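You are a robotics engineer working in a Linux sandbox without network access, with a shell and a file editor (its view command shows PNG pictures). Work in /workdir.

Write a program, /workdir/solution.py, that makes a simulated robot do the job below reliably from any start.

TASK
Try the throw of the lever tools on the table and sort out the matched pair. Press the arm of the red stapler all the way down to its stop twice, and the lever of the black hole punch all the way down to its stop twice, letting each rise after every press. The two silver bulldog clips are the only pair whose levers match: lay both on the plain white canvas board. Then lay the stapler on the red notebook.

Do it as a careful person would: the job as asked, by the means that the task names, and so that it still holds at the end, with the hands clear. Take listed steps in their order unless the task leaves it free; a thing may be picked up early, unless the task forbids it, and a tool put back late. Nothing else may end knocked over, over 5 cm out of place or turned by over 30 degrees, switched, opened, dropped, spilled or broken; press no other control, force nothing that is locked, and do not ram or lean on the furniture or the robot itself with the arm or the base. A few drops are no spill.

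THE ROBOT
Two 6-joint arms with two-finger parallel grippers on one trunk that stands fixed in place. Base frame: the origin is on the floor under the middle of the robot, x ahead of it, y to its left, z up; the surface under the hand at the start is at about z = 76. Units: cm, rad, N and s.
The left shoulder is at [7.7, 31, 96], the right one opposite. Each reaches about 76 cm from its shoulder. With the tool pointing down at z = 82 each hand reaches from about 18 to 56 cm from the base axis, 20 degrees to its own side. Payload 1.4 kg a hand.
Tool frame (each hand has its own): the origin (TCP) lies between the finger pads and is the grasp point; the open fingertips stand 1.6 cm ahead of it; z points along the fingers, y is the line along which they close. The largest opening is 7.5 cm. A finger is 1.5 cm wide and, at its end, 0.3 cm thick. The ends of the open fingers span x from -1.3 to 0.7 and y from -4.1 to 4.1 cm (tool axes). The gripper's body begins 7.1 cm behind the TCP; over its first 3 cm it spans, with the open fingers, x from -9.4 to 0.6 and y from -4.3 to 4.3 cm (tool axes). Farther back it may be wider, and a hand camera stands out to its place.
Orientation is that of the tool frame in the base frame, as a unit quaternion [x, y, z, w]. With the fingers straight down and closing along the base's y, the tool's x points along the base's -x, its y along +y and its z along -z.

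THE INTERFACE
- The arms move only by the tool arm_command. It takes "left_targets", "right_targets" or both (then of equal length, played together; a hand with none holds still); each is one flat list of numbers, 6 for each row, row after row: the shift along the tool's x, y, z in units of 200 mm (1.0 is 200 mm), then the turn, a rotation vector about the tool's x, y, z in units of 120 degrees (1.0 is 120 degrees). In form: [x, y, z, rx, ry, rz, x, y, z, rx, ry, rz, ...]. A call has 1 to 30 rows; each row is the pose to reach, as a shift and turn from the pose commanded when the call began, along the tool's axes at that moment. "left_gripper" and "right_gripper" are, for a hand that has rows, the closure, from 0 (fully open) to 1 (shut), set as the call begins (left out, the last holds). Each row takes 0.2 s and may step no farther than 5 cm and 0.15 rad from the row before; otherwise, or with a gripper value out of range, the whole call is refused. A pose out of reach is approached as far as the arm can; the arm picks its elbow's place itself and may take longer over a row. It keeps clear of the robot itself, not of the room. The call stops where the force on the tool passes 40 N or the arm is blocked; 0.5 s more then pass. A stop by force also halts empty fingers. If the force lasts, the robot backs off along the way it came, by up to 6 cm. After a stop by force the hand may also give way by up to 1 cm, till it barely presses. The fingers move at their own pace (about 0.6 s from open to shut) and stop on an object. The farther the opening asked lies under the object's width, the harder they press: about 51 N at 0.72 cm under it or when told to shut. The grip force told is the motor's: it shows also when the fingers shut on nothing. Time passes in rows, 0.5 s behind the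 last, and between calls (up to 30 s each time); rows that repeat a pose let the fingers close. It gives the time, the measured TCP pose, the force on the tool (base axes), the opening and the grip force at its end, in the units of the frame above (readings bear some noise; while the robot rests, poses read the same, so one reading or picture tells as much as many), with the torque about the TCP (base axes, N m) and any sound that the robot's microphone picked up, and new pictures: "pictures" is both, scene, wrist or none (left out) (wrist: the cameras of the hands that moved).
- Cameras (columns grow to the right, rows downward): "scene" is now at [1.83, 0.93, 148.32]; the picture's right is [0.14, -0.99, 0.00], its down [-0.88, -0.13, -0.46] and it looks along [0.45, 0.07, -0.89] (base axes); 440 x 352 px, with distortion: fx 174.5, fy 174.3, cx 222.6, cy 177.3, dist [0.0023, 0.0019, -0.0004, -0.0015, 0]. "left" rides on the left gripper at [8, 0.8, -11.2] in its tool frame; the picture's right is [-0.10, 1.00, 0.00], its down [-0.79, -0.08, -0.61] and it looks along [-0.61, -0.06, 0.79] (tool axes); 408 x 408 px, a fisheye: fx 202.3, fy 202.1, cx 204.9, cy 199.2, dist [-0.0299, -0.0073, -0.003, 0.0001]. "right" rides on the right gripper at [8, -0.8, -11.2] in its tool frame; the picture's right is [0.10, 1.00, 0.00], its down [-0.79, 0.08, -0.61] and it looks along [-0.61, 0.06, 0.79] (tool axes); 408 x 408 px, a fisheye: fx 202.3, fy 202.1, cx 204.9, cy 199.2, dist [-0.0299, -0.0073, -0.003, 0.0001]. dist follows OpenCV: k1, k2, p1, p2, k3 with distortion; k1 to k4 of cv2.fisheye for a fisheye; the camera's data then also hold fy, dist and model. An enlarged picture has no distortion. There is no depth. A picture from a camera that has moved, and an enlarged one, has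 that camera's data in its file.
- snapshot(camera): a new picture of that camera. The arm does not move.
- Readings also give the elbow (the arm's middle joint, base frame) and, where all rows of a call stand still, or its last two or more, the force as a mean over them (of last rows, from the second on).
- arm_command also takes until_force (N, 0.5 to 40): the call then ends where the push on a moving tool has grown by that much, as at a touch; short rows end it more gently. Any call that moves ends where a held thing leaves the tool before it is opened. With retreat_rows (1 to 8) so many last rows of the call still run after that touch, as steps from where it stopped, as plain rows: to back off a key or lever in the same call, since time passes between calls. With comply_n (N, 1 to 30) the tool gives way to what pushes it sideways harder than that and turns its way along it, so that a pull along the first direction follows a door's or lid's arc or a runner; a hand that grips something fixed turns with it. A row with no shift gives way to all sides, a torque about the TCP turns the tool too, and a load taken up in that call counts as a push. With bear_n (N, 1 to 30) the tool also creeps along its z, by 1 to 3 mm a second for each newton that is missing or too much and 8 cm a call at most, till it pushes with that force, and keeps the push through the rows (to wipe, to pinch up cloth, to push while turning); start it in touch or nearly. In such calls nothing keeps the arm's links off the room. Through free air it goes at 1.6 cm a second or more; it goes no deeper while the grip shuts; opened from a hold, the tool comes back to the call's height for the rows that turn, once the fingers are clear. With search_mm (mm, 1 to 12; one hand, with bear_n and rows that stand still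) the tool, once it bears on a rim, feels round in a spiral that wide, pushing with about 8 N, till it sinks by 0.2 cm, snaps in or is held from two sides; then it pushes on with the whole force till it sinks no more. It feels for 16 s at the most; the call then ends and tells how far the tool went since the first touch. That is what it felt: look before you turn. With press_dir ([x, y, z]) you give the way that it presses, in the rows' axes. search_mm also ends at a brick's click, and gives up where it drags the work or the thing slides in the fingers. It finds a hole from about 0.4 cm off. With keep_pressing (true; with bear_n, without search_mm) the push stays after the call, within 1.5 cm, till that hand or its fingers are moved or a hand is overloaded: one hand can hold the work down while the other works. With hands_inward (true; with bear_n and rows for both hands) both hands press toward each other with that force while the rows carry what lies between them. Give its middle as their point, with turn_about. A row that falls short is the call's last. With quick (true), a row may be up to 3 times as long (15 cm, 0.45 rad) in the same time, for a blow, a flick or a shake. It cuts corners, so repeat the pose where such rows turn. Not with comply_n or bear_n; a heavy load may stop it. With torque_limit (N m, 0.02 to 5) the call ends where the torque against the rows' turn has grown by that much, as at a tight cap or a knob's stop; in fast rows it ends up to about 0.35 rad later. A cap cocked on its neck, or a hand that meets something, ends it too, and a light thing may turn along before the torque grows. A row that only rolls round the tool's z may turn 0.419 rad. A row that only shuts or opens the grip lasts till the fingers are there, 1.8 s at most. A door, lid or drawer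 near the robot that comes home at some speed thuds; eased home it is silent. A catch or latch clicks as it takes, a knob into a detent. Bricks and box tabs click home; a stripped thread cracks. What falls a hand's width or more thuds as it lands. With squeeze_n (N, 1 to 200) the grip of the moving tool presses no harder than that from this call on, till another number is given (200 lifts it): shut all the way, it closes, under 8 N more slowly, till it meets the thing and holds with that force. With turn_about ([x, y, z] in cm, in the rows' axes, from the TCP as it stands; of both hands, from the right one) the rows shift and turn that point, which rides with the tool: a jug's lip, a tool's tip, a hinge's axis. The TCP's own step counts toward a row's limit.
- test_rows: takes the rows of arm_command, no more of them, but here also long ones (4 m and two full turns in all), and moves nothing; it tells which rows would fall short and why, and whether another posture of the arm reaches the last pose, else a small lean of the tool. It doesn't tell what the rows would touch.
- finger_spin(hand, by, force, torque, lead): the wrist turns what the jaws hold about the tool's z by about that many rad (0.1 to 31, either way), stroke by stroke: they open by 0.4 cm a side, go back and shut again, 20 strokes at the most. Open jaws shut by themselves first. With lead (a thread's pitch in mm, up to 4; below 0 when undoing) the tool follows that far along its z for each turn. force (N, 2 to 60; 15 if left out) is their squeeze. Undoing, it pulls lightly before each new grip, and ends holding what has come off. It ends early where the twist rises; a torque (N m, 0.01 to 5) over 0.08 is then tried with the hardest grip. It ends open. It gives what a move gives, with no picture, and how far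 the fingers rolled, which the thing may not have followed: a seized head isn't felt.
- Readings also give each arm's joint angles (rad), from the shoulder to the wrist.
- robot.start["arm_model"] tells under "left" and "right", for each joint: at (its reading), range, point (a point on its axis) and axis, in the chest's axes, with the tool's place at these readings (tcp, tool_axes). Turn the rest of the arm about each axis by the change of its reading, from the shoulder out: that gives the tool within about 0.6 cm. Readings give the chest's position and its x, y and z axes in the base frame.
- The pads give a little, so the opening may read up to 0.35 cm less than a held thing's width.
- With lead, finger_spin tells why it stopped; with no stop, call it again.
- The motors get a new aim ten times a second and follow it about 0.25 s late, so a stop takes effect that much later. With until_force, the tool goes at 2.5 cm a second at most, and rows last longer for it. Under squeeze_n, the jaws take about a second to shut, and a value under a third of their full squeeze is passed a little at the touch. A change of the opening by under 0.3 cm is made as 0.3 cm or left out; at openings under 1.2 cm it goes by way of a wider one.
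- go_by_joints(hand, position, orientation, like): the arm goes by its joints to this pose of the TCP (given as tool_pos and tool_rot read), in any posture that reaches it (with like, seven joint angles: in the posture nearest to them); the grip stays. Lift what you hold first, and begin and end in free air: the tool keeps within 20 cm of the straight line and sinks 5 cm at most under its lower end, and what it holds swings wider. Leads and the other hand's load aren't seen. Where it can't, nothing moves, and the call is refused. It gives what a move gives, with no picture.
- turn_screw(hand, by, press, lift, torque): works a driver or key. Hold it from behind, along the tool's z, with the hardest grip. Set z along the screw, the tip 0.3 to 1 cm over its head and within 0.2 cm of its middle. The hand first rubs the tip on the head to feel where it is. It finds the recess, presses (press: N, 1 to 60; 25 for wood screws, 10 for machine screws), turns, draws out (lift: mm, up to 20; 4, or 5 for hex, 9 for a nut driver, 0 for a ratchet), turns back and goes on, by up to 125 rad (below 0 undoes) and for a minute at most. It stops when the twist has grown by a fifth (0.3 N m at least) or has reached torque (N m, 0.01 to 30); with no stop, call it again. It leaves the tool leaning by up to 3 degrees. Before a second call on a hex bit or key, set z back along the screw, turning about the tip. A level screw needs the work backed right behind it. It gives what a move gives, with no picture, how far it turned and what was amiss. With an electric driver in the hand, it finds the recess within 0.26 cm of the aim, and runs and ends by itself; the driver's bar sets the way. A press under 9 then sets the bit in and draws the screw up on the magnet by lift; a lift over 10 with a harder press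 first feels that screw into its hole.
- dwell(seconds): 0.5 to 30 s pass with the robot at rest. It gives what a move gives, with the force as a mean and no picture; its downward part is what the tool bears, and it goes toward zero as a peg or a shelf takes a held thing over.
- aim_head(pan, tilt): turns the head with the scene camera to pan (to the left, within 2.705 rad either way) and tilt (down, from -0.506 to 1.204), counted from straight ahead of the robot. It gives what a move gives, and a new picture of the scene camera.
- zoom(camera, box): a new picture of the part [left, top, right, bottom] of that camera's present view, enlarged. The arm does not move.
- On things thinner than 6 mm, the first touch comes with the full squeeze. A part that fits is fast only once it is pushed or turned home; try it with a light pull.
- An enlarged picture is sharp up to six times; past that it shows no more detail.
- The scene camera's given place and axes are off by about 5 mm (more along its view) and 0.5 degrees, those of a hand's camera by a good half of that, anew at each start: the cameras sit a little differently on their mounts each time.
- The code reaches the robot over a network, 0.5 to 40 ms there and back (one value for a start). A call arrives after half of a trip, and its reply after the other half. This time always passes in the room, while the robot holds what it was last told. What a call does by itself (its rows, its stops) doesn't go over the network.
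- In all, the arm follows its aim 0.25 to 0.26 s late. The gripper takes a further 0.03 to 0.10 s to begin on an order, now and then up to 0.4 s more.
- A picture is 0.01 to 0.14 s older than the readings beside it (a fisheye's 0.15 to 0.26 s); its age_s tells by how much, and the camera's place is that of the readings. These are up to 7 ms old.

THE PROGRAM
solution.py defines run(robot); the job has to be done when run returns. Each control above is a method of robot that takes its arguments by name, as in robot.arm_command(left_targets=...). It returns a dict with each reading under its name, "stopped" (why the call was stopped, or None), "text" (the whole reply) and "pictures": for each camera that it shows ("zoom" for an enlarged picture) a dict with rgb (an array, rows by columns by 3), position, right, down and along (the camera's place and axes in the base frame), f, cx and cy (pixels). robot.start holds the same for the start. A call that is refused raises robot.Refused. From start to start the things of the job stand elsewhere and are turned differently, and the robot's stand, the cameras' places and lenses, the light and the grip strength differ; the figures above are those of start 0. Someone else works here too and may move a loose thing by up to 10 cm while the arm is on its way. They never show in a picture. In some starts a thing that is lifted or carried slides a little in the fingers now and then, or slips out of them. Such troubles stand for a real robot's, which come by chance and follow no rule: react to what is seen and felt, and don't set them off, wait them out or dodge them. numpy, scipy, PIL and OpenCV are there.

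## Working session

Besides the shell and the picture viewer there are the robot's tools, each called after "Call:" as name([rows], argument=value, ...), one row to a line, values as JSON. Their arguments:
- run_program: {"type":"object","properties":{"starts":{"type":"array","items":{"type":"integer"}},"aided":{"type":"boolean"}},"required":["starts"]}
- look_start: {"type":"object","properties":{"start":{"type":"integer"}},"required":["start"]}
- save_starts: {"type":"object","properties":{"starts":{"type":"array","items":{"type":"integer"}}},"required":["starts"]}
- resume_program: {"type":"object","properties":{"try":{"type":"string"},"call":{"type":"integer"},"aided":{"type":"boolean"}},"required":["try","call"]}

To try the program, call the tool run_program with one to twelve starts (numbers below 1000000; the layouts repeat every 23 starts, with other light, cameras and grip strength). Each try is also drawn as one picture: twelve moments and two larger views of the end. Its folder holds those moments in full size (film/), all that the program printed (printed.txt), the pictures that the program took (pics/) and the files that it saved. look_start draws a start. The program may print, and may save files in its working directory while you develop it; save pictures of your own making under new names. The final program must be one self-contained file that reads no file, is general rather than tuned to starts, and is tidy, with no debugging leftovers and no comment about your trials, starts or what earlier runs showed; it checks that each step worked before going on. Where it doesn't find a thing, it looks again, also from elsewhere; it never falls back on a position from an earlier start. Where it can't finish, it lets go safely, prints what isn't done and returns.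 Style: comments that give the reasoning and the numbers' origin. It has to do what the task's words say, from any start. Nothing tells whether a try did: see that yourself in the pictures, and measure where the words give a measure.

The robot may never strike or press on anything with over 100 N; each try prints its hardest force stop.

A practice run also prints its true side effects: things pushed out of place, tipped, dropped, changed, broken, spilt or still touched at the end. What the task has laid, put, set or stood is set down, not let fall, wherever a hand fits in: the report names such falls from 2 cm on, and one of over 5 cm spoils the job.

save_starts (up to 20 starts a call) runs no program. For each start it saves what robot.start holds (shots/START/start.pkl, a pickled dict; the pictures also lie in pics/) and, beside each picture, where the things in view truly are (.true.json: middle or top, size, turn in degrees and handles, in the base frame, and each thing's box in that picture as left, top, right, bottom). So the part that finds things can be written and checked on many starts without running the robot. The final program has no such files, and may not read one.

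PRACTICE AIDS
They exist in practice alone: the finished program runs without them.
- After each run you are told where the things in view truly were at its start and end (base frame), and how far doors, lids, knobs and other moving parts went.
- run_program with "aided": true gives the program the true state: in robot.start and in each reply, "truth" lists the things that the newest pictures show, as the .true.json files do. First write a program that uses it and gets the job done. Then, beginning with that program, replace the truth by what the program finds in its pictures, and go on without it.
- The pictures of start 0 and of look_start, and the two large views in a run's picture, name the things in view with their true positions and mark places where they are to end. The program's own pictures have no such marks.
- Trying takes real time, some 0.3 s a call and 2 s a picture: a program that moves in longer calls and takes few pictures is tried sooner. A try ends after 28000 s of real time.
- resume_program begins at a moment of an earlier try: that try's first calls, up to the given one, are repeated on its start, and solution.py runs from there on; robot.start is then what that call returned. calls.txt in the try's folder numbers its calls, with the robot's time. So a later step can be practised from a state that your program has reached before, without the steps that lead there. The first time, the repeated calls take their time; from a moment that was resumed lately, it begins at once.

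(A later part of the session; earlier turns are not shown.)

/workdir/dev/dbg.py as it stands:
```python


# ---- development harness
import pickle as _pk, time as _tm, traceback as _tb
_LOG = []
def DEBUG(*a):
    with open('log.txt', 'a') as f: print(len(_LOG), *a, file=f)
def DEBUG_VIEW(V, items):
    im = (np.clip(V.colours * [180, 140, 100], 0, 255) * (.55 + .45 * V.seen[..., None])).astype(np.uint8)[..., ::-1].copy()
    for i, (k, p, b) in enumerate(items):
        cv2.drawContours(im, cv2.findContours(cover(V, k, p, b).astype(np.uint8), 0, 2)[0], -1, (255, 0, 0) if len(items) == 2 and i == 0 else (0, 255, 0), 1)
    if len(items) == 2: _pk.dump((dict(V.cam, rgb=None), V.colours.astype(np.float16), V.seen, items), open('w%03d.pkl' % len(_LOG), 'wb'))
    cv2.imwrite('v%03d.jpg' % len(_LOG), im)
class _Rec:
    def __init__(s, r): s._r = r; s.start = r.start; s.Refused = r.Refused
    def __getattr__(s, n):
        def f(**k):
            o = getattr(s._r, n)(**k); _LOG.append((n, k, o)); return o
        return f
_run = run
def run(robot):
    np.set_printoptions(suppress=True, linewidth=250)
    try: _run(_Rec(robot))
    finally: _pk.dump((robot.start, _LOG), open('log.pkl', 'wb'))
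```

```bash
cd /workdir; wc -l src/*.py dev/dbg.py; cat src/1_head.py src/2_cam.py
```

```text
  131 src/1_head.py
  229 src/2_cam.py
  170 src/3_find.py
  293 src/4_arm.py
  299 src/5_plan.py
  239 src/6_job.py
   24 dev/dbg.py
 1385 total
"""Press the stapler and the hole punch twice each, lay both bulldog clips on the
canvas board, then lay the stapler on the notebook.

Before every step the arms go aside and the head camera makes a map of the table,
in which the things are found by their outlines. The arms' readings are off by up to
2 cm and 6 degrees, so each picture of a hand camera is matched with that map: this
tells where the hand truly is, and whether the thing still lies where it was seen.

Units are cm, rad and N, in the base frame as the head camera sees it.
A thing's pose is (x, y, yaw); a hand's pose is (x, y, z, yaw, tilt).
"""
import cv2
import numpy as np
from scipy import ndimage
from scipy.optimize import least_squares
from scipy.spatial.transform import Rotation

TABLE = 76.0
UP = np.array([0.0, 0.0, 1.0])


class Setback(Exception):
    """A step has not worked; it is begun anew after a fresh look."""


def wrap(angle):
    return (angle + np.pi) % (2 * np.pi) - np.pi


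def ramp(value, low, high):
    return np.clip((value - low) / (high - low), 0, 1)


def dot(a, b):
    return (a * b).sum(-1)


def turn(rotvec):
    return Rotation.from_rotvec(rotvec).as_matrix()


def spin(points, yaw):
    """Points (..., 2 or 3) turned about the vertical."""
    c, s = np.cos(yaw), np.sin(yaw)
    x, y = points[..., 0], points[..., 1]
    parts = [c * x - s * y, s * x + c * y, *np.moveaxis(points[..., 2:], -1, 0)]
    return np.stack(np.broadcast_arrays(*parts), -1)


def placed(points, pose):
    """A thing's own points in the base frame, the thing standing on the table."""
    return spin(np.asarray(points, float), pose[2]) + (pose[0], pose[1], TABLE)


# ---------------------------------------------------------------- shapes

def slab(profile, half_width):
    """Corners of an (x, z) profile drawn out to both sides in y."""
    return np.array([(x, s * half_width, z) for x, z in profile for s in (-1, 1)], float)


def block(x0, x1, half_width, height):
    return slab([(x0, 0), (x1, 0), (x1, height), (x0, height)], half_width)


def rounded(half_length, half_width, height):
    return np.r_[block(0.5 - half_length, half_length - 0.5, half_width, height),
                 block(-half_length, half_length, half_width - 0.5, height)]


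CIRCLE = np.linspace(0, 2 * np.pi, 12, endpoint=False)


def clip_handle(x, z, slope, radius=0.85):
    along = radius * np.cos(CIRCLE)
    return np.c_[x - along * np.cos(slope), radius * np.sin(CIRCLE), z + along * np.sin(slope)]


# Each thing as convex parts with a colour, measured from close pictures of it.
SHAPES = {
    # Hinge at +x; the red arm rises toward the nose.
    "stapler": [
        ("dark", rounded(7.4, 1.85, 0.7)),
        ("dark", block(4.0, 6.5, 1.4, 3.0)),
        ("scarlet", np.r_[slab([(7.0, 3.2), (0, 4.8), (-4, 5.0), (-6.9, 5.1)], 1.75),
                          slab([(6.75, 4.1), (0, 5.55), (-6.6, 5.7)], 1.35)])],
    # Hinge at +x; the lever rises toward -x.
    "hole punch": [
        ("dark", rounded(5.25, 5.75, 1.5)),
        ("dark", block(0, 4.2, 5.1, 3.9)),
        ("dark", np.r_[slab([(3.8, 3.85)], 4.8),
                       slab([(-0.2, 6.2), (-4.8, 7.45), (-4.8, 6.7)], 5.25)])],
    # Jaws with their lip at +x, the barrel, one handle lying and one standing up.
    "clip": [
        ("metal", slab([(2.2, 0), (0.4, 0), (1.0, 1.7)], 2.55)),
        ("metal", slab(np.c_[0.3 + 0.68 * np.cos(CIRCLE), 0.9 + 0.68 * np.sin(CIRCLE)], 2.35)),
        ("metal", clip_handle(-1.35, 0.2, 0)),
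        ("metal", np.r_[slab([(0.4, 0.1)], 1.7), slab([(-1.35, 0.1)], 0.3)]),
        ("metal", clip_handle(-0.15, 2.85, 0.9)),
        ("metal", np.r_[slab([(1.0, 1.7)], 1.7), slab([(-0.15, 2.85)], 0.3)])],
    "board": [("white", slab([(-5, 0.3), (5, 0.3)], 7.5))],
    "notebook": [("red", slab([(-7.6, 1.4), (7.6, 1.4)], 10.5))],
}
# Half sizes and height of what things are laid on, and the outlines of those things.
TARGETS = {"board": ((5.0, 7.5), 0.3), "notebook": ((7.5, 10.4), 1.4)}
FOOTPRINTS = {"clip": np.r_[slab([(2.2, 0), (-0.4, 0)], 2.55), slab([(-2.2, 0)], 0.6)][:, :2],
              "stapler": slab([(-7.4, 0), (7.4, 0)], 1.8)[:, :2]}

# Sections of a finger in the tool's axes: z, x from, x to, thickness. The first is as
# specified; the others are measured from pictures of the hand.
FINGER = np.array([(1.6, -1.3, 0.7, 0.3), (-2.5, -3.0, 0.8, 1.2), (-6.5, -8.8, 0.8, 2.9)])
HAND_BODY = np.array([(x, y, z) for x in np.linspace(-9.4, 0.6, 6)
                      for y in np.linspace(-4.6, 4.6, 5) for z in (-7.1, -10.1)])
# The camera is a 2.2 cm cube on a stalk; this box covers it on either hand.
HAND_CAMERA = np.array([(x, y, z) for x in (7.4, 10.4) for y in (-2, 0, 2) for z in (-10.8, -13.8)]
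                       + [(x, 0, -11) for x in (2.5, 5)])


def finger_points(opening, side, depths, across=2):
    sections = [[np.interp(-z, -FINGER[:, 0], FINGER[:, i]) for i in (1, 2, 3)] for z in depths]
    return np.array([(x, side * (opening / 2 + y), z) for z, (x0, x1, thick) in zip(depths, sections)
                     for x in np.linspace(x0, x1, across) for y in (0, thick)])


def hand_points(opening):
    """Points on the hand, in the tool's axes, for keeping it clear of things."""
    depths = np.linspace(1.6, -6.5, 7)
    return np.r_[finger_points(opening, 1, depths, 3), finger_points(opening, -1, depths, 3),
                 HAND_BODY, HAND_CAMERA]


# ---------------------------------------------------------------- cameras

# The mapped part of the table covers all that the arms reach in front of the robot.
MAP_X, MAP_Y, MAP_SCALE = (12.0, 88.0), (-48.0, 48.0), 6.0
MAP_SIZE = (int(np.ptp(MAP_X) * MAP_SCALE), int(np.ptp(MAP_Y) * MAP_SCALE))


def project(cam, points):
    """Pixels (column, row) of points. The head camera's slight distortion is left out:
    everything is measured in its enlarged pictures, which have none."""
    d = np.asarray(points, float) - cam["position"]
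    x, y, z = d @ cam["right"], d @ cam["down"], d @ cam["along"]
    if cam.get("model") == "fisheye":
        r = np.hypot(x, y) + 1e-9
        angle = np.minimum(np.arctan2(r, z), 1.5)
        scale = angle * np.polyval([*cam["dist"][::-1], 1], angle ** 2) / r
    else:
        scale = 1 / np.maximum(z, 1e-3)
    return np.stack([cam["cx"] + cam["f"] * x * scale,
                     cam["cy"] + cam.get("fy", cam["f"]) * y * scale], -1)


def rays(cam, pixels):
    x = (pixels[..., 0] - cam["cx"]) / cam["f"]
    y = (pixels[..., 1] - cam["cy"]) / cam.get("fy", cam["f"])
    z = np.ones_like(x)
    if cam.get("model") == "fisheye":
        r = angle = np.hypot(x, y) + 1e-9
        for _ in range(6):
            angle = np.minimum(r / np.polyval([*cam["dist"][::-1], 1], angle ** 2), 1.5)
        z = r / np.tan(angle)
    return np.stack([x, y, z], -1) @ np.array([cam["right"], cam["down"], cam["along"]])


def on_table(cam, pixels):
    """Where the rays of these pixels meet the table."""
    ray = rays(cam, pixels)
    return cam["position"] + ray * (TABLE - cam["position"][2]) / np.minimum(ray[..., 2:], -1e-3)


def pixel_grid(shape):
    return np.dstack(np.meshgrid(np.arange(shape[1]), np.arange(shape[0]))).astype(float)


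def looking_down(eye):
    """A made-up camera at eye whose picture of the table is the map."""
    return {"position": np.asarray(eye, float), "right": np.array([0.0, -1, 0]),
            "down": np.array([-1.0, 0, 0]), "along": -UP, "f": MAP_SCALE * (eye[2] - TABLE),
            "cx": (MAP_Y[1] - eye[1]) * MAP_SCALE, "cy": (MAP_X[1] - eye[0]) * MAP_SCALE}


MAP_POINTS = on_table(looking_down((0, 0, 150)), pixel_grid(MAP_SIZE))


def sample(cam, image, points):
    """What cam's image shows at a grid of points; 0 outside it."""
    pixels = project(cam, points).astype(np.float32)
    return cv2.remap(image.astype(np.float32), pixels[..., 0], pixels[..., 1], cv2.INTER_LINEAR)


def shifted(cam, change):
    """The camera moved by change[:3] and turned by the rotation vector change[3:]."""
    axes = {name: turn(change[3:]) @ cam[name] for name in ("right", "down", "along")}
    return {**cam, **axes, "position": cam["position"] + change[:3]}


def blur(image, sigma):
    return cv2.GaussianBlur(image.astype(np.float32), (0, 0), sigma)


def grow(mask, radius):
    disc = cv2.getStructuringElement(cv2.MORPH_ELLIPSE, (2 * int(radius) + 1,) * 2)
    return cv2.dilate(mask.astype(np.uint8), disc) > 0


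def shrink(mask, radius):
    return ~grow(~mask, radius)


def paint(image, pixels, value):
    """Fills the convex hull of pixels, to a sixteenth of a pixel."""
    hull = cv2.convexHull(np.rint(np.clip(pixels, -2000, 2000) * 16).astype(np.int32))
    cv2.fillConvexPoly(image, hull, value, cv2.LINE_8, 4)


def edges(image, strong):
    """Edge direction as a doubled angle, so that it makes no difference which side is the
    lighter; its length tends to 1 for slopes over strong."""
    gx, gy = cv2.Sobel(image, -1, 1, 0) / 8, cv2.Sobel(image, -1, 0, 1) / 8
    xx, yy, xy = (np.atleast_3d(g).mean(2) for g in (gx * gx, gy * gy, gx * gy))
    power = xx + yy + 1e-9
    return np.dstack([xx - yy, 2 * xy]) * (np.tanh(np.sqrt(power) / strong) / power)[..., None]


class View:
    """A picture made ready for finding things. Its colours are given as multiples of the
    table's wood, which takes out each camera's brightness and cast."""

    def __init__(self, cam, colours, seen):
        self.cam, self.colours, self.seen = cam, colours, seen
        # The 0.04 keeps the grain of black pixels from looking like colour.
        r, g, b = cv2.split(np.log(blur(colours, 0.7) + 0.04) - np.float32(np.log(1.04)))
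        # In these logarithms, (r - g, b - g) is (-0.19, 0.28) for grey and white, (-0.13,
        # 0.20) for the paper, (0.52, 0.26) for the stapler and (0.28, 0.29) for the glossy
        # notebook. So redness is 0 for all that is wood, paper or grey.
        redness = (r - g) + 0.65 * (b - g)
        lit = ramp(r, -1.1, -0.8)
        red = ramp(redness, 0.14, 0.28) * lit
        grey = ramp(b - g, 0.13, 0.22) * ramp(-r, -0.02, 0.15)
        dark = np.maximum(ramp(-r, 0.45, 0.8), grey) * (1 - red)
        self.colour = {
            "red": red,
            "scarlet": ramp(redness, 0.25, 0.45) * lit,
            "dark": dark,
            "white": ramp(b, 0.2, 0.4) * (1 - red) * (0.5 + 0.5 * ramp(b - g, 0.2, 0.25)),
        }
        # Lightness and hue, scaled so that shadows and the wood's grain stay under about 0.5.
        self.tone = np.dstack([r / 0.6, (r - g) / 0.2, (b - g) / 0.2])
        self.edges = edges(np.log(blur(colours, 0.9) + 0.2), 0.035)

    def top_down(self):
        return View(looking_down(self.cam["position"]), sample(self.cam, self.colours, MAP_POINTS),
                    sample(self.cam, self.seen, MAP_POINTS) > 0.99)


def make_map(whole, tiles):
    """Joins the head camera's enlarged pictures into one View from above."""
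    overview = sample(whole, whole["rgb"], MAP_POINTS)
    rgb, weight = 1e-3 * overview, 1e-3
    for tile in tiles:
        part = sample(tile, tile["rgb"], MAP_POINTS)
        inside = sample(tile, np.ones(tile["rgb"].shape[:2]), MAP_POINTS) > 0.999
        # Each picture has an exposure of its own.
        usable = inside & (overview.min(2) > 40) & (overview.max(2) < 245)
        part *= np.median(overview[usable] / (part[usable] + 0.1), 0)
        feather = cv2.distanceTransform(inside.astype(np.uint8), cv2.DIST_L1, 3).clip(0, 30)[..., None]
        rgb, weight = rgb + feather * part, weight + feather
    rgb /= weight
    # Of the bright pixels, the wood is the third that has the least blue.
    bright = rgb[rgb[..., 0] > 0.6 * np.percentile(rgb[..., 0], 85)]
    yellowness = bright[:, 1] / (bright[:, 2] + 1)
    low, high = np.percentile(yellowness, (65, 90))
    colours = rgb / np.median(bright[(yellowness > low) & (yellowness < high)], 0)
    # The table is the hull of the largest bright region. The dark beyond its edge is left
    # out, or it would pass for part of a clip lying there.
    regions, _ = ndimage.label(shrink(blur(colours[..., 0], 1) > 0.6, 2))
    largest = regions == 1 + np.bincount(regions.ravel())[1:].argmax()
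    table = np.zeros(MAP_SIZE, np.uint8)
    paint(table, np.argwhere(largest)[:, ::-1], 1)
    return View(looking_down(whole["position"]), colours, table > 0)


def texture(colours):
    """Grain and spots, without shading and at an even contrast."""
    log = np.log(colours + 0.07)
    return np.tanh((blur(log, 1.2) - blur(log, 4.5)) / 0.04)


def match_patches(cam, detail, usable, table, reach):
    """Compares patches of a hand picture with the map as cam would see it. Returns their
    middles and, for each, the likeness at all shifts up to reach pixels."""
    half = 10
    points = on_table(cam, pixel_grid(usable.shape))
    # Beyond 55 cm the table is seen at too flat an angle.
    known = (sample(table.cam, table.seen, points) > 0.99) & (
        np.linalg.norm(points - cam["position"], axis=2) < 55)
    expected = texture(sample(table.cam, table.colours, points)) * shrink(known, 3)[..., None]
    expected = np.pad(expected, ((reach, reach), (reach, reach), (0, 0)))
    good = shrink(usable & known, half + 2)
    middles = [(x, y) for y in range(half, good.shape[0] - half, 12)
               for x in range(half, good.shape[1] - half, 12) if good[y, x]]
    far = half + 1 + 2 * reach
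    likeness = [cv2.matchTemplate(expected[y - half:y + far, x - half:x + far],
                                  detail[y - half:y + half + 1, x - half:x + half + 1],
                                  cv2.TM_CCOEFF_NORMED) for x, y in middles]
    return np.array(middles), np.array(likeness)


def peak(likeness):
    """The best shift to a fraction of a pixel, and a weight matrix that is small along the
    wood's grain, where the shift is not determined. None if nothing matches."""
    row, col = np.unravel_index(likeness.argmax(), likeness.shape)
    if likeness[row, col] < 0.45 or min(row, col) == 0 or max(row, col) == len(likeness) - 1:
        return None
    q = likeness[row - 1:row + 2, col - 1:col + 2]
    slope = np.array([q[1, 2] - q[1, 0], q[2, 1] - q[0, 1]]) / 2
    mixed = (q[2, 2] + q[0, 0] - q[0, 2] - q[2, 0]) / 4
    sharpness, axes = np.linalg.eigh(-np.array([[q[1, 2] + q[1, 0] - 2 * q[1, 1], mixed],
                                                [mixed, q[2, 1] + q[0, 1] - 2 * q[1, 1]]]))
    sharpness = np.maximum(sharpness, 1e-3)
    shift = np.array([col, row]) - len(likeness) // 2 + np.clip(axes @ (slope @ axes / sharpness), -1, 1)
    return shift, (axes * np.sqrt(sharpness / 0.1)) @ axes.T


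def register(cam, usable, table):
    """The change of a hand camera's pose that makes its picture agree with the map, or None."""
    detail = texture(cam["rgb"] / np.float32(170))
    # First a vote among all turns up to 7 degrees, which move the picture by up to 28 px.
    reach = 28
    middles, likeness = match_patches(cam, detail, usable, table, reach)
    if len(middles) < 20:
        return None
    points = on_table(cam, middles)
    flow = np.stack([(project(shifted(cam, 1e-3 * axis), points) - middles) / 1e-3
                     for axis in np.eye(6)[3:]], -1)
    turns = np.radians(np.mgrid[-7:7.1:0.5, -7:7.1:0.5, -7:7.1:0.5].reshape(3, -1).T)
    at = np.clip(np.rint(reach - np.einsum("pij,tj->tpi", flow, turns)), 0, 2 * reach).astype(int)
    votes = ndimage.maximum_filter(np.maximum(likeness, 0) ** 2, (1, 3, 3))
    change = np.r_[0, 0, 0, turns[votes[np.arange(len(middles)), at[..., 1], at[..., 0]].sum(1).argmax()]]
    # Then all six values. Things that stand up from the table fall out as outliers.
    for reach in (7, 4):
        guess = shifted(cam, change)
        middles, likeness = match_patches(guess, detail, usable, table, reach)
        matches = [(middle, *found) for middle, found in zip(middles, map(peak, likeness)) if found]
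        if len(matches) < 20:
            return None
        middles, shifts, weights = map(np.array, zip(*matches))
        points = on_table(guess, middles + shifts)

        def misfit(trial):
            error = np.einsum("pij,pj->pi", weights, project(shifted(cam, trial), points) - middles)
            return np.r_[error.ravel(), 0.5 * trial[:3]]

        fit = least_squares(misfit, change, loss="cauchy", f_scale=0.5, x_scale=[0.3] * 3 + [0.01] * 3)
        change = fit.x
    agreeing = np.linalg.norm(fit.fun[:-3].reshape(-1, 2), axis=1) < 1
    return change if agreeing.sum() >= 20 and agreeing.mean() > 0.5 else None
```

```bash
cd /workdir; cat src/3_find.py src/4_arm.py
```

```text
# ---------------------------------------------------------------- finding things

# Least likeness at which a thing counts as found. The things themselves score 0.62 to 0.95,
# the clutter on the table up to 0.5.
FOUND = 0.55


class Outline:
    """How a thing at a pose would look in a camera, within a window of its picture."""

    def __init__(self, cam, kind, pose, base=0.0):
        parts = [(colour, project(cam, placed(corners + base * UP, pose))) for colour, corners in SHAPES[kind]]
        corners = np.clip(np.concatenate([pixels for _, pixels in parts]), -100, 700)
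        # The thing is compared with a rim of about 0.9 cm around it.
        rim = int(np.clip(0.9 * np.linalg.norm(np.ptp(project(cam, placed([(0, 0, 0), (0, 0.7, 0), (0.7, 0, 0)], pose)), axis=0)), 3, 10))
        self.low = np.floor(corners.min(0)).astype(int) - rim - 1
        self.size = np.ceil(corners.max(0)).astype(int) + rim + 2 - self.low
        self.names = list(dict.fromkeys(colour for colour, _ in parts))
        # Drawn three times too large and then reduced, so that the edges lie between pixels.
        labels = np.zeros(3 * self.size[::-1], np.uint8)
        for colour, pixels in parts:
            paint(labels, 3 * (pixels - self.low) + 1, 1 + self.names.index(colour))
        self.areas = np.dstack([cv2.resize((labels == 1 + i).astype(np.float32), tuple(self.size),
                                           interpolation=cv2.INTER_AREA) for i in range(len(self.names))])
        whole = self.areas.sum(2)
        self.rim = grow(whole > 0.5, rim) * (1 - whole)
        self.edges = edges(blur(self.areas, 0.6), 0.5)

    def window(self, image, spare):
        image = image.view(np.uint8) if image.dtype == bool else image
        return cv2.warpAffine(image, np.c_[np.eye(2), spare - self.low], tuple(self.size + 2 * spare),
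                              flags=cv2.INTER_NEAREST).astype(np.float32)

    def showing(self, view, name, spare):
        """How much each pixel of the window looks like that colour. Bright steel has none of
        its own: it is what differs from the ground around it, being darker or greyer."""
        if name != "metal":
            return self.window(view.colour[name], spare)
        tone, around = self.window(view.tone, spare), self.window(view.seen, spare) > 0
        around &= np.pad(self.areas[..., 0], spare) == 0
        ground = np.median(tone[around], 0) if around.any() else 0
        return ramp(np.linalg.norm(tone - ground, axis=2), 0.5, 1.1)

    def likeness(self, view, spare=0):
        """From 0 to 1, for all shifts up to spare pixels: half of it for the colours being
        inside the outline and not around it, half for edges that run along it."""
        seen = self.window(view.seen, spare)

        def total(image, weights):
            if spare:
                return cv2.matchTemplate(image, weights.astype(np.float32), cv2.TM_CCORR)
            return np.array([[(image * weights).sum()]])

        def share(value, weights):
            # What is hidden doesn't count, but at least half of the thing has to show.
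            return value / np.maximum(total(seen, weights), 0.5 * weights.sum() + 1e-6)

        whole, colour = self.areas.sum(2), 0
        for name, area in zip(self.names, np.moveaxis(self.areas, 2, 0)):
            image = self.showing(view, name, spare).astype(np.float32) * seen
            colour += share(total(image, area), whole) - (
                share(total(image, self.rim), self.rim) * area.sum() / (whole.sum() + 1e-6))
        along = total(self.window(view.edges, spare) * seen[..., None], self.edges)
        return (colour + share(along, np.linalg.norm(self.edges, axis=2))) / 2


def refine(view, kind, pose, base=0.0, steps=(0.4, 0.2, 0.1)):
    """Climbs from pose to the best fit nearby. Returns the likeness and the pose."""
    def likeness(trial):
        return Outline(view.cam, kind, trial, base).likeness(view).item()

    # A turn is scaled so that it moves the thing's ends as far as a shift does.
    radius = max(np.abs(corners[:, :2]).max() for _, corners in SHAPES[kind])
    moves = [s * m for m in np.diag([1, 1, 1 / radius]) for s in (1, -1)]
    best = likeness(pose), np.array(pose, float)
    for step in steps:
        for _ in range(6):
            trials = [best[1] + step * spin(move, pose[2]) for move in moves]
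            better = max(((likeness(trial), trial) for trial in trials), key=lambda fit: fit[0])
            if better[0] <= best[0]:
                break
            best = better
    return best


def fit_near(view, kind, spot, base=0.0):
    """The best fit at any yaw within a few cm of spot, in a view from above."""
    spare = int(MAP_SCALE * (2 if kind == "clip" else 4))
    fits = []
    for yaw in np.radians(np.arange(0, 180 if kind in TARGETS else 360, 10 if kind == "clip" else 6)):
        likeness = Outline(view.cam, kind, (*spot, yaw), base).likeness(view, spare)
        shift = np.array(np.unravel_index(likeness.argmax(), likeness.shape)) - spare
        fits.append((likeness.max(), (*(spot - shift / MAP_SCALE), yaw)))
    fits.sort(reverse=True)
    if fits[0][0] < 0.6 * FOUND:
        return fits[0][0], np.array(fits[0][1])
    # An outline can fit nearly as well the other way round, so the best such pose competes.
    other = next(pose for _, pose in fits if abs(wrap(pose[2] - fits[0][1][2])) > 0.7)
    return max((refine(view, kind, pose, base) for pose in (fits[0][1], other)), key=lambda fit: fit[0])


def within_reach(kind, spot):
    """Nothing of the job is out of the arms' reach, while much clutter is."""
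    x, y = spot[..., 0], np.abs(spot[..., 1])
    return (np.hypot(x - 6, y - 30) < {"clip": 66, "notebook": 90}.get(kind, 74)) & (y < 42.5)


def likely_spots(view, kind, free, count):
    """The strongest patches of the thing's main colour and about its size."""
    width = {"clip": 1.2, "stapler": 1.5}.get(kind, 3.0) * MAP_SCALE
    image = view.colour["dark" if kind == "clip" else SHAPES[kind][-1][0]] * free
    if kind == "board":
        # The paper is nearly as white, but a little darker in blue. Clips on it are filled in.
        image = cv2.morphologyEx(image * blur(view.colours[..., 2], 4), cv2.MORPH_CLOSE, np.ones((27, 27)))
    strength = blur(image, width) - 0.5 * blur(image, 2.5 * width)
    strength *= within_reach(kind, MAP_POINTS)
    spots = []
    for _ in range(count):
        row, col = np.unravel_index(strength.argmax(), strength.shape)
        if strength[row, col] < 0.08:
            break
        spots.append(MAP_POINTS[row, col, :2])
        cv2.circle(strength, (int(col), int(row)), int(2.5 * width), 0, -1)
    return spots


def cover(view, kind, pose, base=0.0):
    """The pixels of a view that a thing hides."""
    mask = np.zeros(view.seen.shape, np.uint8)
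    for _, corners in SHAPES[kind]:
        paint(mask, project(view.cam, placed(corners + base * UP, pose)), 1)
    return mask > 0


def inset(points, target, pose):
    """How far points (..., 2) lie inside the edges of the board or notebook."""
    return (TARGETS[target][0] - np.abs(spin(points - pose[:2], -pose[2]))).min(-1)


def support(things, spot):
    """Height above the table of the surface at spot."""
    return max([height for target, (_, height) in TARGETS.items()
                for pose in things.get(target, ()) if inset(np.asarray(spot[:2]), target, pose) > 0], default=0.0)


def find_things(view, hints):
    """All things of the job in a view from above, as lists of poses by kind. hints are
    where things were seen or laid last; they have to fit too, but are preferred a little."""
    things, free = {}, view.seen.copy()
    for kind, wanted, tries in (("notebook", 1, 3), ("board", 1, 4), ("hole punch", 1, 3),
                                ("stapler", 1, 6), ("clip", 2, 10)):
        fits = [refine(view, kind, pose, support(things, pose)) for pose in hints.get(kind, ())]
        fits = [(likeness + 0.05, pose) for likeness, pose in fits]
        if sum(likeness > FOUND + 0.15 for likeness, _ in fits) < wanted:
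            fits += [fit_near(view, kind, spot, support(things, spot))
                     for spot in likely_spots(view, kind, free, tries)]
        things[kind] = []
        for likeness, pose in sorted(fits, key=lambda fit: -fit[0]):
            DEBUG("fit", kind, round(float(likeness), 2), np.round(pose, 2))
            hidden = cover(view, kind, pose, support(things, pose))
            apart = all(np.hypot(*(pose - other)[:2]) > 2.5 for other in things[kind])
            # A clip's outline also fits parts of the larger dark things.
            alone = kind != "clip" or (hidden & free).sum() > 0.5 * hidden.sum()
            if likeness > FOUND and apart and alone and within_reach(kind, pose) and len(things[kind]) < wanted:
                things[kind].append(pose)
                if kind in ("hole punch", "stapler"):
                    free &= ~grow(hidden, 3)
    return things


# ---------------------------------------------------------------- the arms

# Lengths and joint ranges from robot.start["arm_model"]. The joints are counted as: swing,
# upper arm from the vertical, elbow from straight, wrist pitch, wrist yaw, roll.
UPPER_ARM, FOREARM, WRIST_LINK = 26.4, 25.22, 7.38
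TCP_FROM_WRIST = np.array([4.43, 0, 16.64])
JOINT_LOW = np.array([-2.0, -1.53, 0.15, -1.53, -1.53, -2.05])
JOINT_HIGH = np.array([2.0, 2.05, 2.81, 1.53, 1.53, 2.05])# The robot keeps the hand off the plate that its arms stand on, and off their feet.
# Sizes as test_rows tells them.
PLATE_FRONT, PLATE_TOP, FOOT_RADIUS = 16.0, 85.5, 6.0

# Friction leaves a joint this far behind its command: half the gap between the readings
# after a move one way and after one the other way.
JOINT_LAG = np.array([0.003, 0.010, 0.006, 0.004, 0.005, 0.004])

# Expected sizes of what puts the readings off: the six joints' zeros, then a shift and a
# turn at the tool (the hand camera's mount), then the same at the table (the head camera's).
ERROR_SIZES = np.repeat([0.02, 0.04, 0.5, 0.02, 0.8, 0.01], 3)
# Scatter of one measured hand pose: shift, turn.
SIGHTING_NOISE = np.repeat([0.15, 0.005], 3)


def tool_axes(pose):
    """Columns x, y, z of the tool. At yaw 0 the hand camera is on the robot's side;
    tilt swings the fingers forward, away from the camera."""
    yaw, tilt = pose[..., 3], pose[..., 4]
    c, s, zero = np.cos(tilt), np.sin(tilt), np.zeros_like(tilt)
    columns = ([-c, zero, -s], [zero, zero + 1, zero], [s, zero, -c])
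    return np.stack([spin(np.stack(column, -1), yaw) for column in columns], -1)


def carried(points, pose):
    """Points given in the tool's axes, in the base frame: (..., points, 3)."""
    return points @ np.swapaxes(tool_axes(pose), -1, -2) + pose[..., None, :3]


def raised(pose, height, back=0.0):
    """The hand's pose higher up, drawn back along the fingers by the share back."""
    pose = np.array(pose, float)
    behind = -back * height * np.tan(pose[..., 4])
    pose[..., :3] += np.stack([behind * np.cos(pose[..., 3]), behind * np.sin(pose[..., 3]),
                               height + 0 * behind], -1)
    return pose


class Arm:
    """An arm's geometry, and what has been learned about the error of its readings."""

    def __init__(self, name, start):
        self.name = name
        self.side = 1 if name == "left" else -1
        model, chest = start["arm_model"][name], np.array(start["chest position"])
        self.root = chest + (*model["point"][0][:2], model["point"][1][2])
        self.sightings = []
        self.errors = np.zeros(len(ERROR_SIZES))

    def solve(self, position, axes):
        """Joint angles for a tool pose, with a point on each joint's axis and that axis.
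        Out of reach, the elbow's angle is negative by 0.1 for each cm that is missing."""
        wrist = position - axes @ TCP_FROM_WRIST
        swing = np.arctan2(wrist[..., 1] - self.root[1], wrist[..., 0] - self.root[0])
        out, across = spin(np.array([1.0, 0, 0]), swing), spin(np.array([0, 1.0, 0]), swing)

        def lean(angle):
            return np.sin(angle)[..., None] * out + np.cos(angle)[..., None] * UP

        along = axes[..., 2]
        pitch = np.arctan2(dot(along, out), along[..., 2]) % (2 * np.pi)
        shoulder, knuckle = self.root + 2 * out, wrist - WRIST_LINK * lean(pitch)
        span = np.linalg.norm(knuckle - shoulder, axis=-1)
        bend = np.arccos(np.clip((span ** 2 - UPPER_ARM ** 2 - FOREARM ** 2) / (2 * UPPER_ARM * FOREARM), -1, 1))
        upper = np.arctan2(dot(knuckle - shoulder, out), (knuckle - shoulder)[..., 2]) - np.arctan2(
            FOREARM * np.sin(bend), UPPER_ARM + FOREARM * np.cos(bend))
        pivot = lean(pitch + np.pi / 2)
        angles = np.stack([swing, upper, bend - 0.1 * np.maximum(span - UPPER_ARM - FOREARM, 0),
                           pitch - upper - bend - 0.24, np.arcsin(np.clip(dot(along, across), -1, 1)),
                           np.arctan2(dot(axes[..., 1], pivot), dot(axes[..., 0], pivot))], -1)
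        points = [self.root, shoulder, shoulder + UPPER_ARM * lean(upper), knuckle, wrist, wrist]
        return angles, points, [UP, across, across, across, pivot, along]

    def error_effects(self, position, axes):
        """The tool's shift and turn for one unit of each error: (..., 6, errors)."""
        _, points, directions = self.solve(position, axes)
        own, fixed = list(np.moveaxis(axes, -1, 0)), list(np.eye(3))
        effects = [(np.cross(d, position - p), d) for p, d in zip(points, directions)]
        effects += [(d, 0 * d) for d in own] + [(0 * d, d) for d in own]
        effects += [(d, 0 * d) for d in fixed] + [(np.cross(d, position - (45, 0, TABLE)), d) for d in fixed]
        return np.stack([np.concatenate([part + 0 * position for part in pair], -1) for pair in effects], -1)

    def error_at(self, position, axes):
        return self.error_effects(position, axes) @ self.errors

    def learn(self, position, axes, error):
        """Takes in one measured error at a true pose. The newest one counts most, since the
        hand is about to work right there."""
        self.sightings.append((self.error_effects(position, axes), error))
        weights = [1 / SIGHTING_NOISE] * (len(self.sightings) - 1) + [4 / SIGHTING_NOISE]
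        a = np.concatenate([w[:, None] * e * ERROR_SIZES for w, (e, _) in zip(weights, self.sightings)])
        b = np.concatenate([w * e for w, (_, e) in zip(weights, self.sightings)])
        self.errors = ERROR_SIZES * np.linalg.solve(a.T @ a + np.eye(len(ERROR_SIZES)), a.T @ b)

    def as_read(self, pose):
        """The readings at which the hand truly has this pose."""
        position, axes = pose[..., :3], tool_axes(pose)
        error = self.error_at(position, axes)
        return position - error[..., :3], turn(-error[..., 3:].reshape(-1, 3)).reshape(axes.shape) @ axes

    def as_true(self, position, axes):
        true = position, axes
        for _ in range(3):
            error = self.error_at(*true)
            true = position + error[:3], turn(error[3:]) @ axes
        return true

    def margin(self, pose, hand):
        """How far the nearest joint is from its end at these poses; negative if out of reach.
        A cm between the points of the hand and the robot's body counts as 0.2 rad."""
        position, axes = self.as_read(pose)
        angles = self.solve(position, axes)[0]
        x, y, z = np.moveaxis(hand @ np.swapaxes(axes, -1, -2) + position[..., None, :], -1, 0)
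        gap = np.minimum(np.hypot(np.maximum(x - PLATE_FRONT, 0), np.maximum(z - PLATE_TOP, 0)),
                         np.hypot(x - self.root[0], np.abs(y) - abs(self.root[1])) - FOOT_RADIUS)
        return np.minimum(np.minimum(angles - JOINT_LOW, JOINT_HIGH - angles).min(-1), 0.2 * gap.min(-1))

    def unwound(self, pose):
        """The same poses, their yaw within half a turn of the way the arm points. Between two
        such poses the wrist rolls the way that stays within its range."""
        pose = np.array(pose, float)
        swing = np.arctan2(pose[..., 1] - self.root[1], pose[..., 0] - self.root[0])
        pose[..., 3] = swing + wrap(pose[..., 3] - swing)
        return pose


class Hand(Arm):
    """An arm that moves. Rows count from the commanded pose, so that is kept track of."""

    def __init__(self, name, robot):
        super().__init__(name, robot.start)
        self.robot, self.reply = robot, robot.start
        # The way each joint last moved, from -1 to 1.
        self.heading = np.zeros(6)
        self.resync()

    def reading(self):
        return (np.array(self.reply[self.name + "_tool_pos"]),
                Rotation.from_quat(self.reply[self.name + "_tool_rot"]).as_matrix())

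    def position(self):
        return self.as_true(*self.reading())[0]

    def opening(self):
        return self.reply[self.name + "_grip_width"]

    def push(self):
        """The upward force on the tool."""
        return self.reply.get(self.name + "_mean force", self.reply[self.name + "_ft_force"])[2]

    def led(self, position, axes, heading):
        """The command that brings the hand to rest at a pose in spite of friction."""
        lead = dot(self.error_effects(position, axes)[..., :6], (JOINT_LAG * heading)[..., None, :])
        return position + lead[..., :3], turn(lead[..., 3:]) @ axes

    def resync(self):
        """Reckons the commanded pose anew from where the free hand rests. The next moves
        then make up for whatever else holds the hand off its command, such as a load."""
        self.angles = self.solve(*self.reading())[0]
        self.command = self.led(*self.reading(), self.heading)
        position, axes = self.as_true(*self.reading())
        self.aim = self.unwound(np.r_[position, np.arctan2(-axes[0, 1], axes[1, 1]),
                                      np.arctan2(-axes[2, 0], -axes[2, 2])])

    def rows(self, positions, axes):
        origin, frame = self.command
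        rows = np.c_[(positions - origin) @ frame / 20,
                     Rotation.from_matrix(frame.T @ axes).as_rotvec() / np.radians(120)]
        return {self.name + "_targets": rows.ravel().tolist()}

    def reaches(self, *poses):
        """Asks the robot whether the hand can go through up to ten poses."""
        path = np.concatenate([np.linspace(a, b, 4)[1:] for a, b in zip((self.aim, *poses), poses)])
        text = self.robot.test_rows(**self.rows(*self.as_read(path)))["text"]
        DEBUG("test_rows", text[:200])
        return "fall short" not in text

    def move(self, *poses, pace=2.5, rest=0, opening=None, picture=False):
        """Goes through poses in straight lines at pace cm a row, then rests for rest rows.
        At the most, a row and the lead stay within the 5 cm and 0.15 rad that are allowed."""
        path = [self.aim]
        for pose in poses:
            change = pose - path[-1]
            rows = max(np.linalg.norm(change[:3]) / pace, np.hypot(*change[3:]) / min(0.09, 0.05 * pace))
            path += list(np.linspace(path[-1], pose, int(rows) + 2)[1:])
        path = np.array(path[1:] + path[-1:] * rest)
        for first in range(0, len(path), 30):
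            part = path[first:first + 30]
            wanted, headings = self.as_read(part), []
            for angles in self.solve(*wanted)[0]:
                self.heading = np.clip(self.heading + (angles - self.angles) / 0.003, -1, 1)
                self.angles = angles
                headings.append(self.heading)
            positions, axes = self.led(*wanted, np.array(headings))
            order = self.rows(positions, axes)
            if opening is not None:
                order[self.name + "_gripper"] = float(np.clip(1 - opening / 7.5, 0, 1))
            if picture and first + 30 >= len(path):
                order["pictures"] = "wrist"
            self.reply = self.robot.arm_command(**order)
            DEBUG("move", self.name, self.reply["clock"], part[-1].round(2), "err", (self.position() - part[-1, :3]).round(2), "F", self.reply[self.name + "_ft_force"], "w", self.opening(), self.reply["stopped"], self.reply.get("heard", ""), [l for l in self.reply["text"].split("\n") if "reach" in l or "short" in l])
            if self.reply["stopped"] or (poses and "short by" in self.reply["text"]):
                self.heading = np.zeros(6)
                self.resync()
                # To end a few mm short at the limit of reach does no harm.
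                if not self.reply["stopped"] and np.linalg.norm((self.aim - path[-1]) * (1, 1, 1, 10, 10)) < 0.8:
                    return
                raise Setback(f"the {self.name} arm stopped: {self.reply['stopped'] or 'out of reach'}")
            self.aim, self.command = part[-1], (positions[-1], axes[-1])

    def settle(self, pose, tolerance=0.2):
        """Takes out what is left between the hand and the pose. Friction and load account for
        2.5 cm and 6 N upward at the most; beyond that the hand is caught on something."""
        for _ in range(3):
            miss = np.linalg.norm(self.position() - pose[:3])
            if miss < tolerance:
                return
            if miss > 2.5 or self.push() > 8:
                raise Setback(f"the {self.name} hand is held up by something")
            self.resync()
            self.move(pose, rest=1)

    def grip(self, opening):
        # The fingers take up to 0.4 s to begin and 0.6 s to travel.
        self.move(rest=4, opening=opening)

    def hides(self, cam, shape):
        """The pixels of the hand camera's picture that show the hand itself."""
        position, axes = self.reading()
        mask = np.zeros(shape, np.uint8)
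        for side in (-1, 1):
            for depths in (FINGER[:2, 0], FINGER[1:, 0]):
                paint(mask, project(cam, finger_points(self.opening(), side, depths) @ axes.T + position), 1)
        # Below the fingers' roots the picture shows little but the gripper and the room.
        mask[int(project(cam, position + axes @ (0.8, 0, -6.0))[1]):] = 1
        return grow(mask, 8)

    def look(self, table, held=None):
        """Learns the hand's true pose from the picture of the last move, and returns that
        picture as a View. held: the parts of a thing in the fingers, in the tool's axes."""
        cam = self.reply["pictures"][self.name]
        rgb, (position, axes) = cam["rgb"].astype(np.float32), self.reading()
        hidden = self.hides(cam, rgb.shape[:2]).astype(np.uint8)
        for corners in held or ():
            thing = np.zeros_like(hidden)
            paint(thing, project(cam, corners @ axes.T + position), 1)
            hidden |= grow(thing, 12)
        pixels = pixel_grid(hidden.shape)
        # The fisheye's circle is dark beyond 1.05 focal lengths from its middle.
        seen = (hidden == 0) & (np.linalg.norm(pixels - (cam["cx"], cam["cy"]), axis=2) < 1.02 * cam["f"])

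        def corrected():
            true_position, true_axes = self.as_true(position, axes)
            twist = true_axes @ axes.T
            shift = true_position + twist @ (cam["position"] - position) - cam["position"]
            return shifted(cam, np.r_[shift, Rotation.from_matrix(twist).as_rotvec()])

        guess, (true_position, true_axes) = corrected(), self.as_true(position, axes)
        change = register(guess, seen, table)
        DEBUG("register", self.name, None if change is None else np.r_[change[:3], np.degrees(change[3:])].round(2))
        # Once the errors are roughly known, a large change can only be a false match.
        if change is not None and (len(self.sightings) < 2 or (
                np.linalg.norm(change[:3]) < 1.5 and np.linalg.norm(change[3:]) < 0.06)):
            twist = turn(change[3:])
            true_position = guess["position"] + change[:3] + twist @ (true_position - guess["position"])
            true_axes = twist @ true_axes
            self.learn(true_position, true_axes, np.r_[
                true_position - position, Rotation.from_matrix(true_axes @ axes.T).as_rotvec()])
        self.resync()
        cam = corrected()
        # The colours are matched to the map's on the table close to the hand.
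        points = on_table(cam, pixels)
        mapped = sample(table.cam, table.colours, points)
        on_top = sample(table.cam, table.seen, points) > 0.99
        usable = seen & on_top & (mapped.min(2) > 0.6) & (np.linalg.norm(points - position, axis=2) < 30)
        if usable.sum() < 500:
            raise Setback(f"the {self.name} hand's camera doesn't see the table")
        colours = rgb * np.median(mapped[usable] / (rgb[usable] + 1), 0)
        # Off the table, what is dark may be the floor as well as a thing.
        seen &= on_top | (colours[..., 0] > 0.75)
        # Outlines are drawn with straight edges, so the fisheye's bending is taken out.
        straight = {**cam, "model": None, "f": 170, "fy": 170, "cx": 280, "cy": 280}
        points = cam["position"] + rays(straight, pixel_grid((561, 561)))
        return View(straight, sample(cam, colours, points), sample(cam, seen, points) > 0.99)
```

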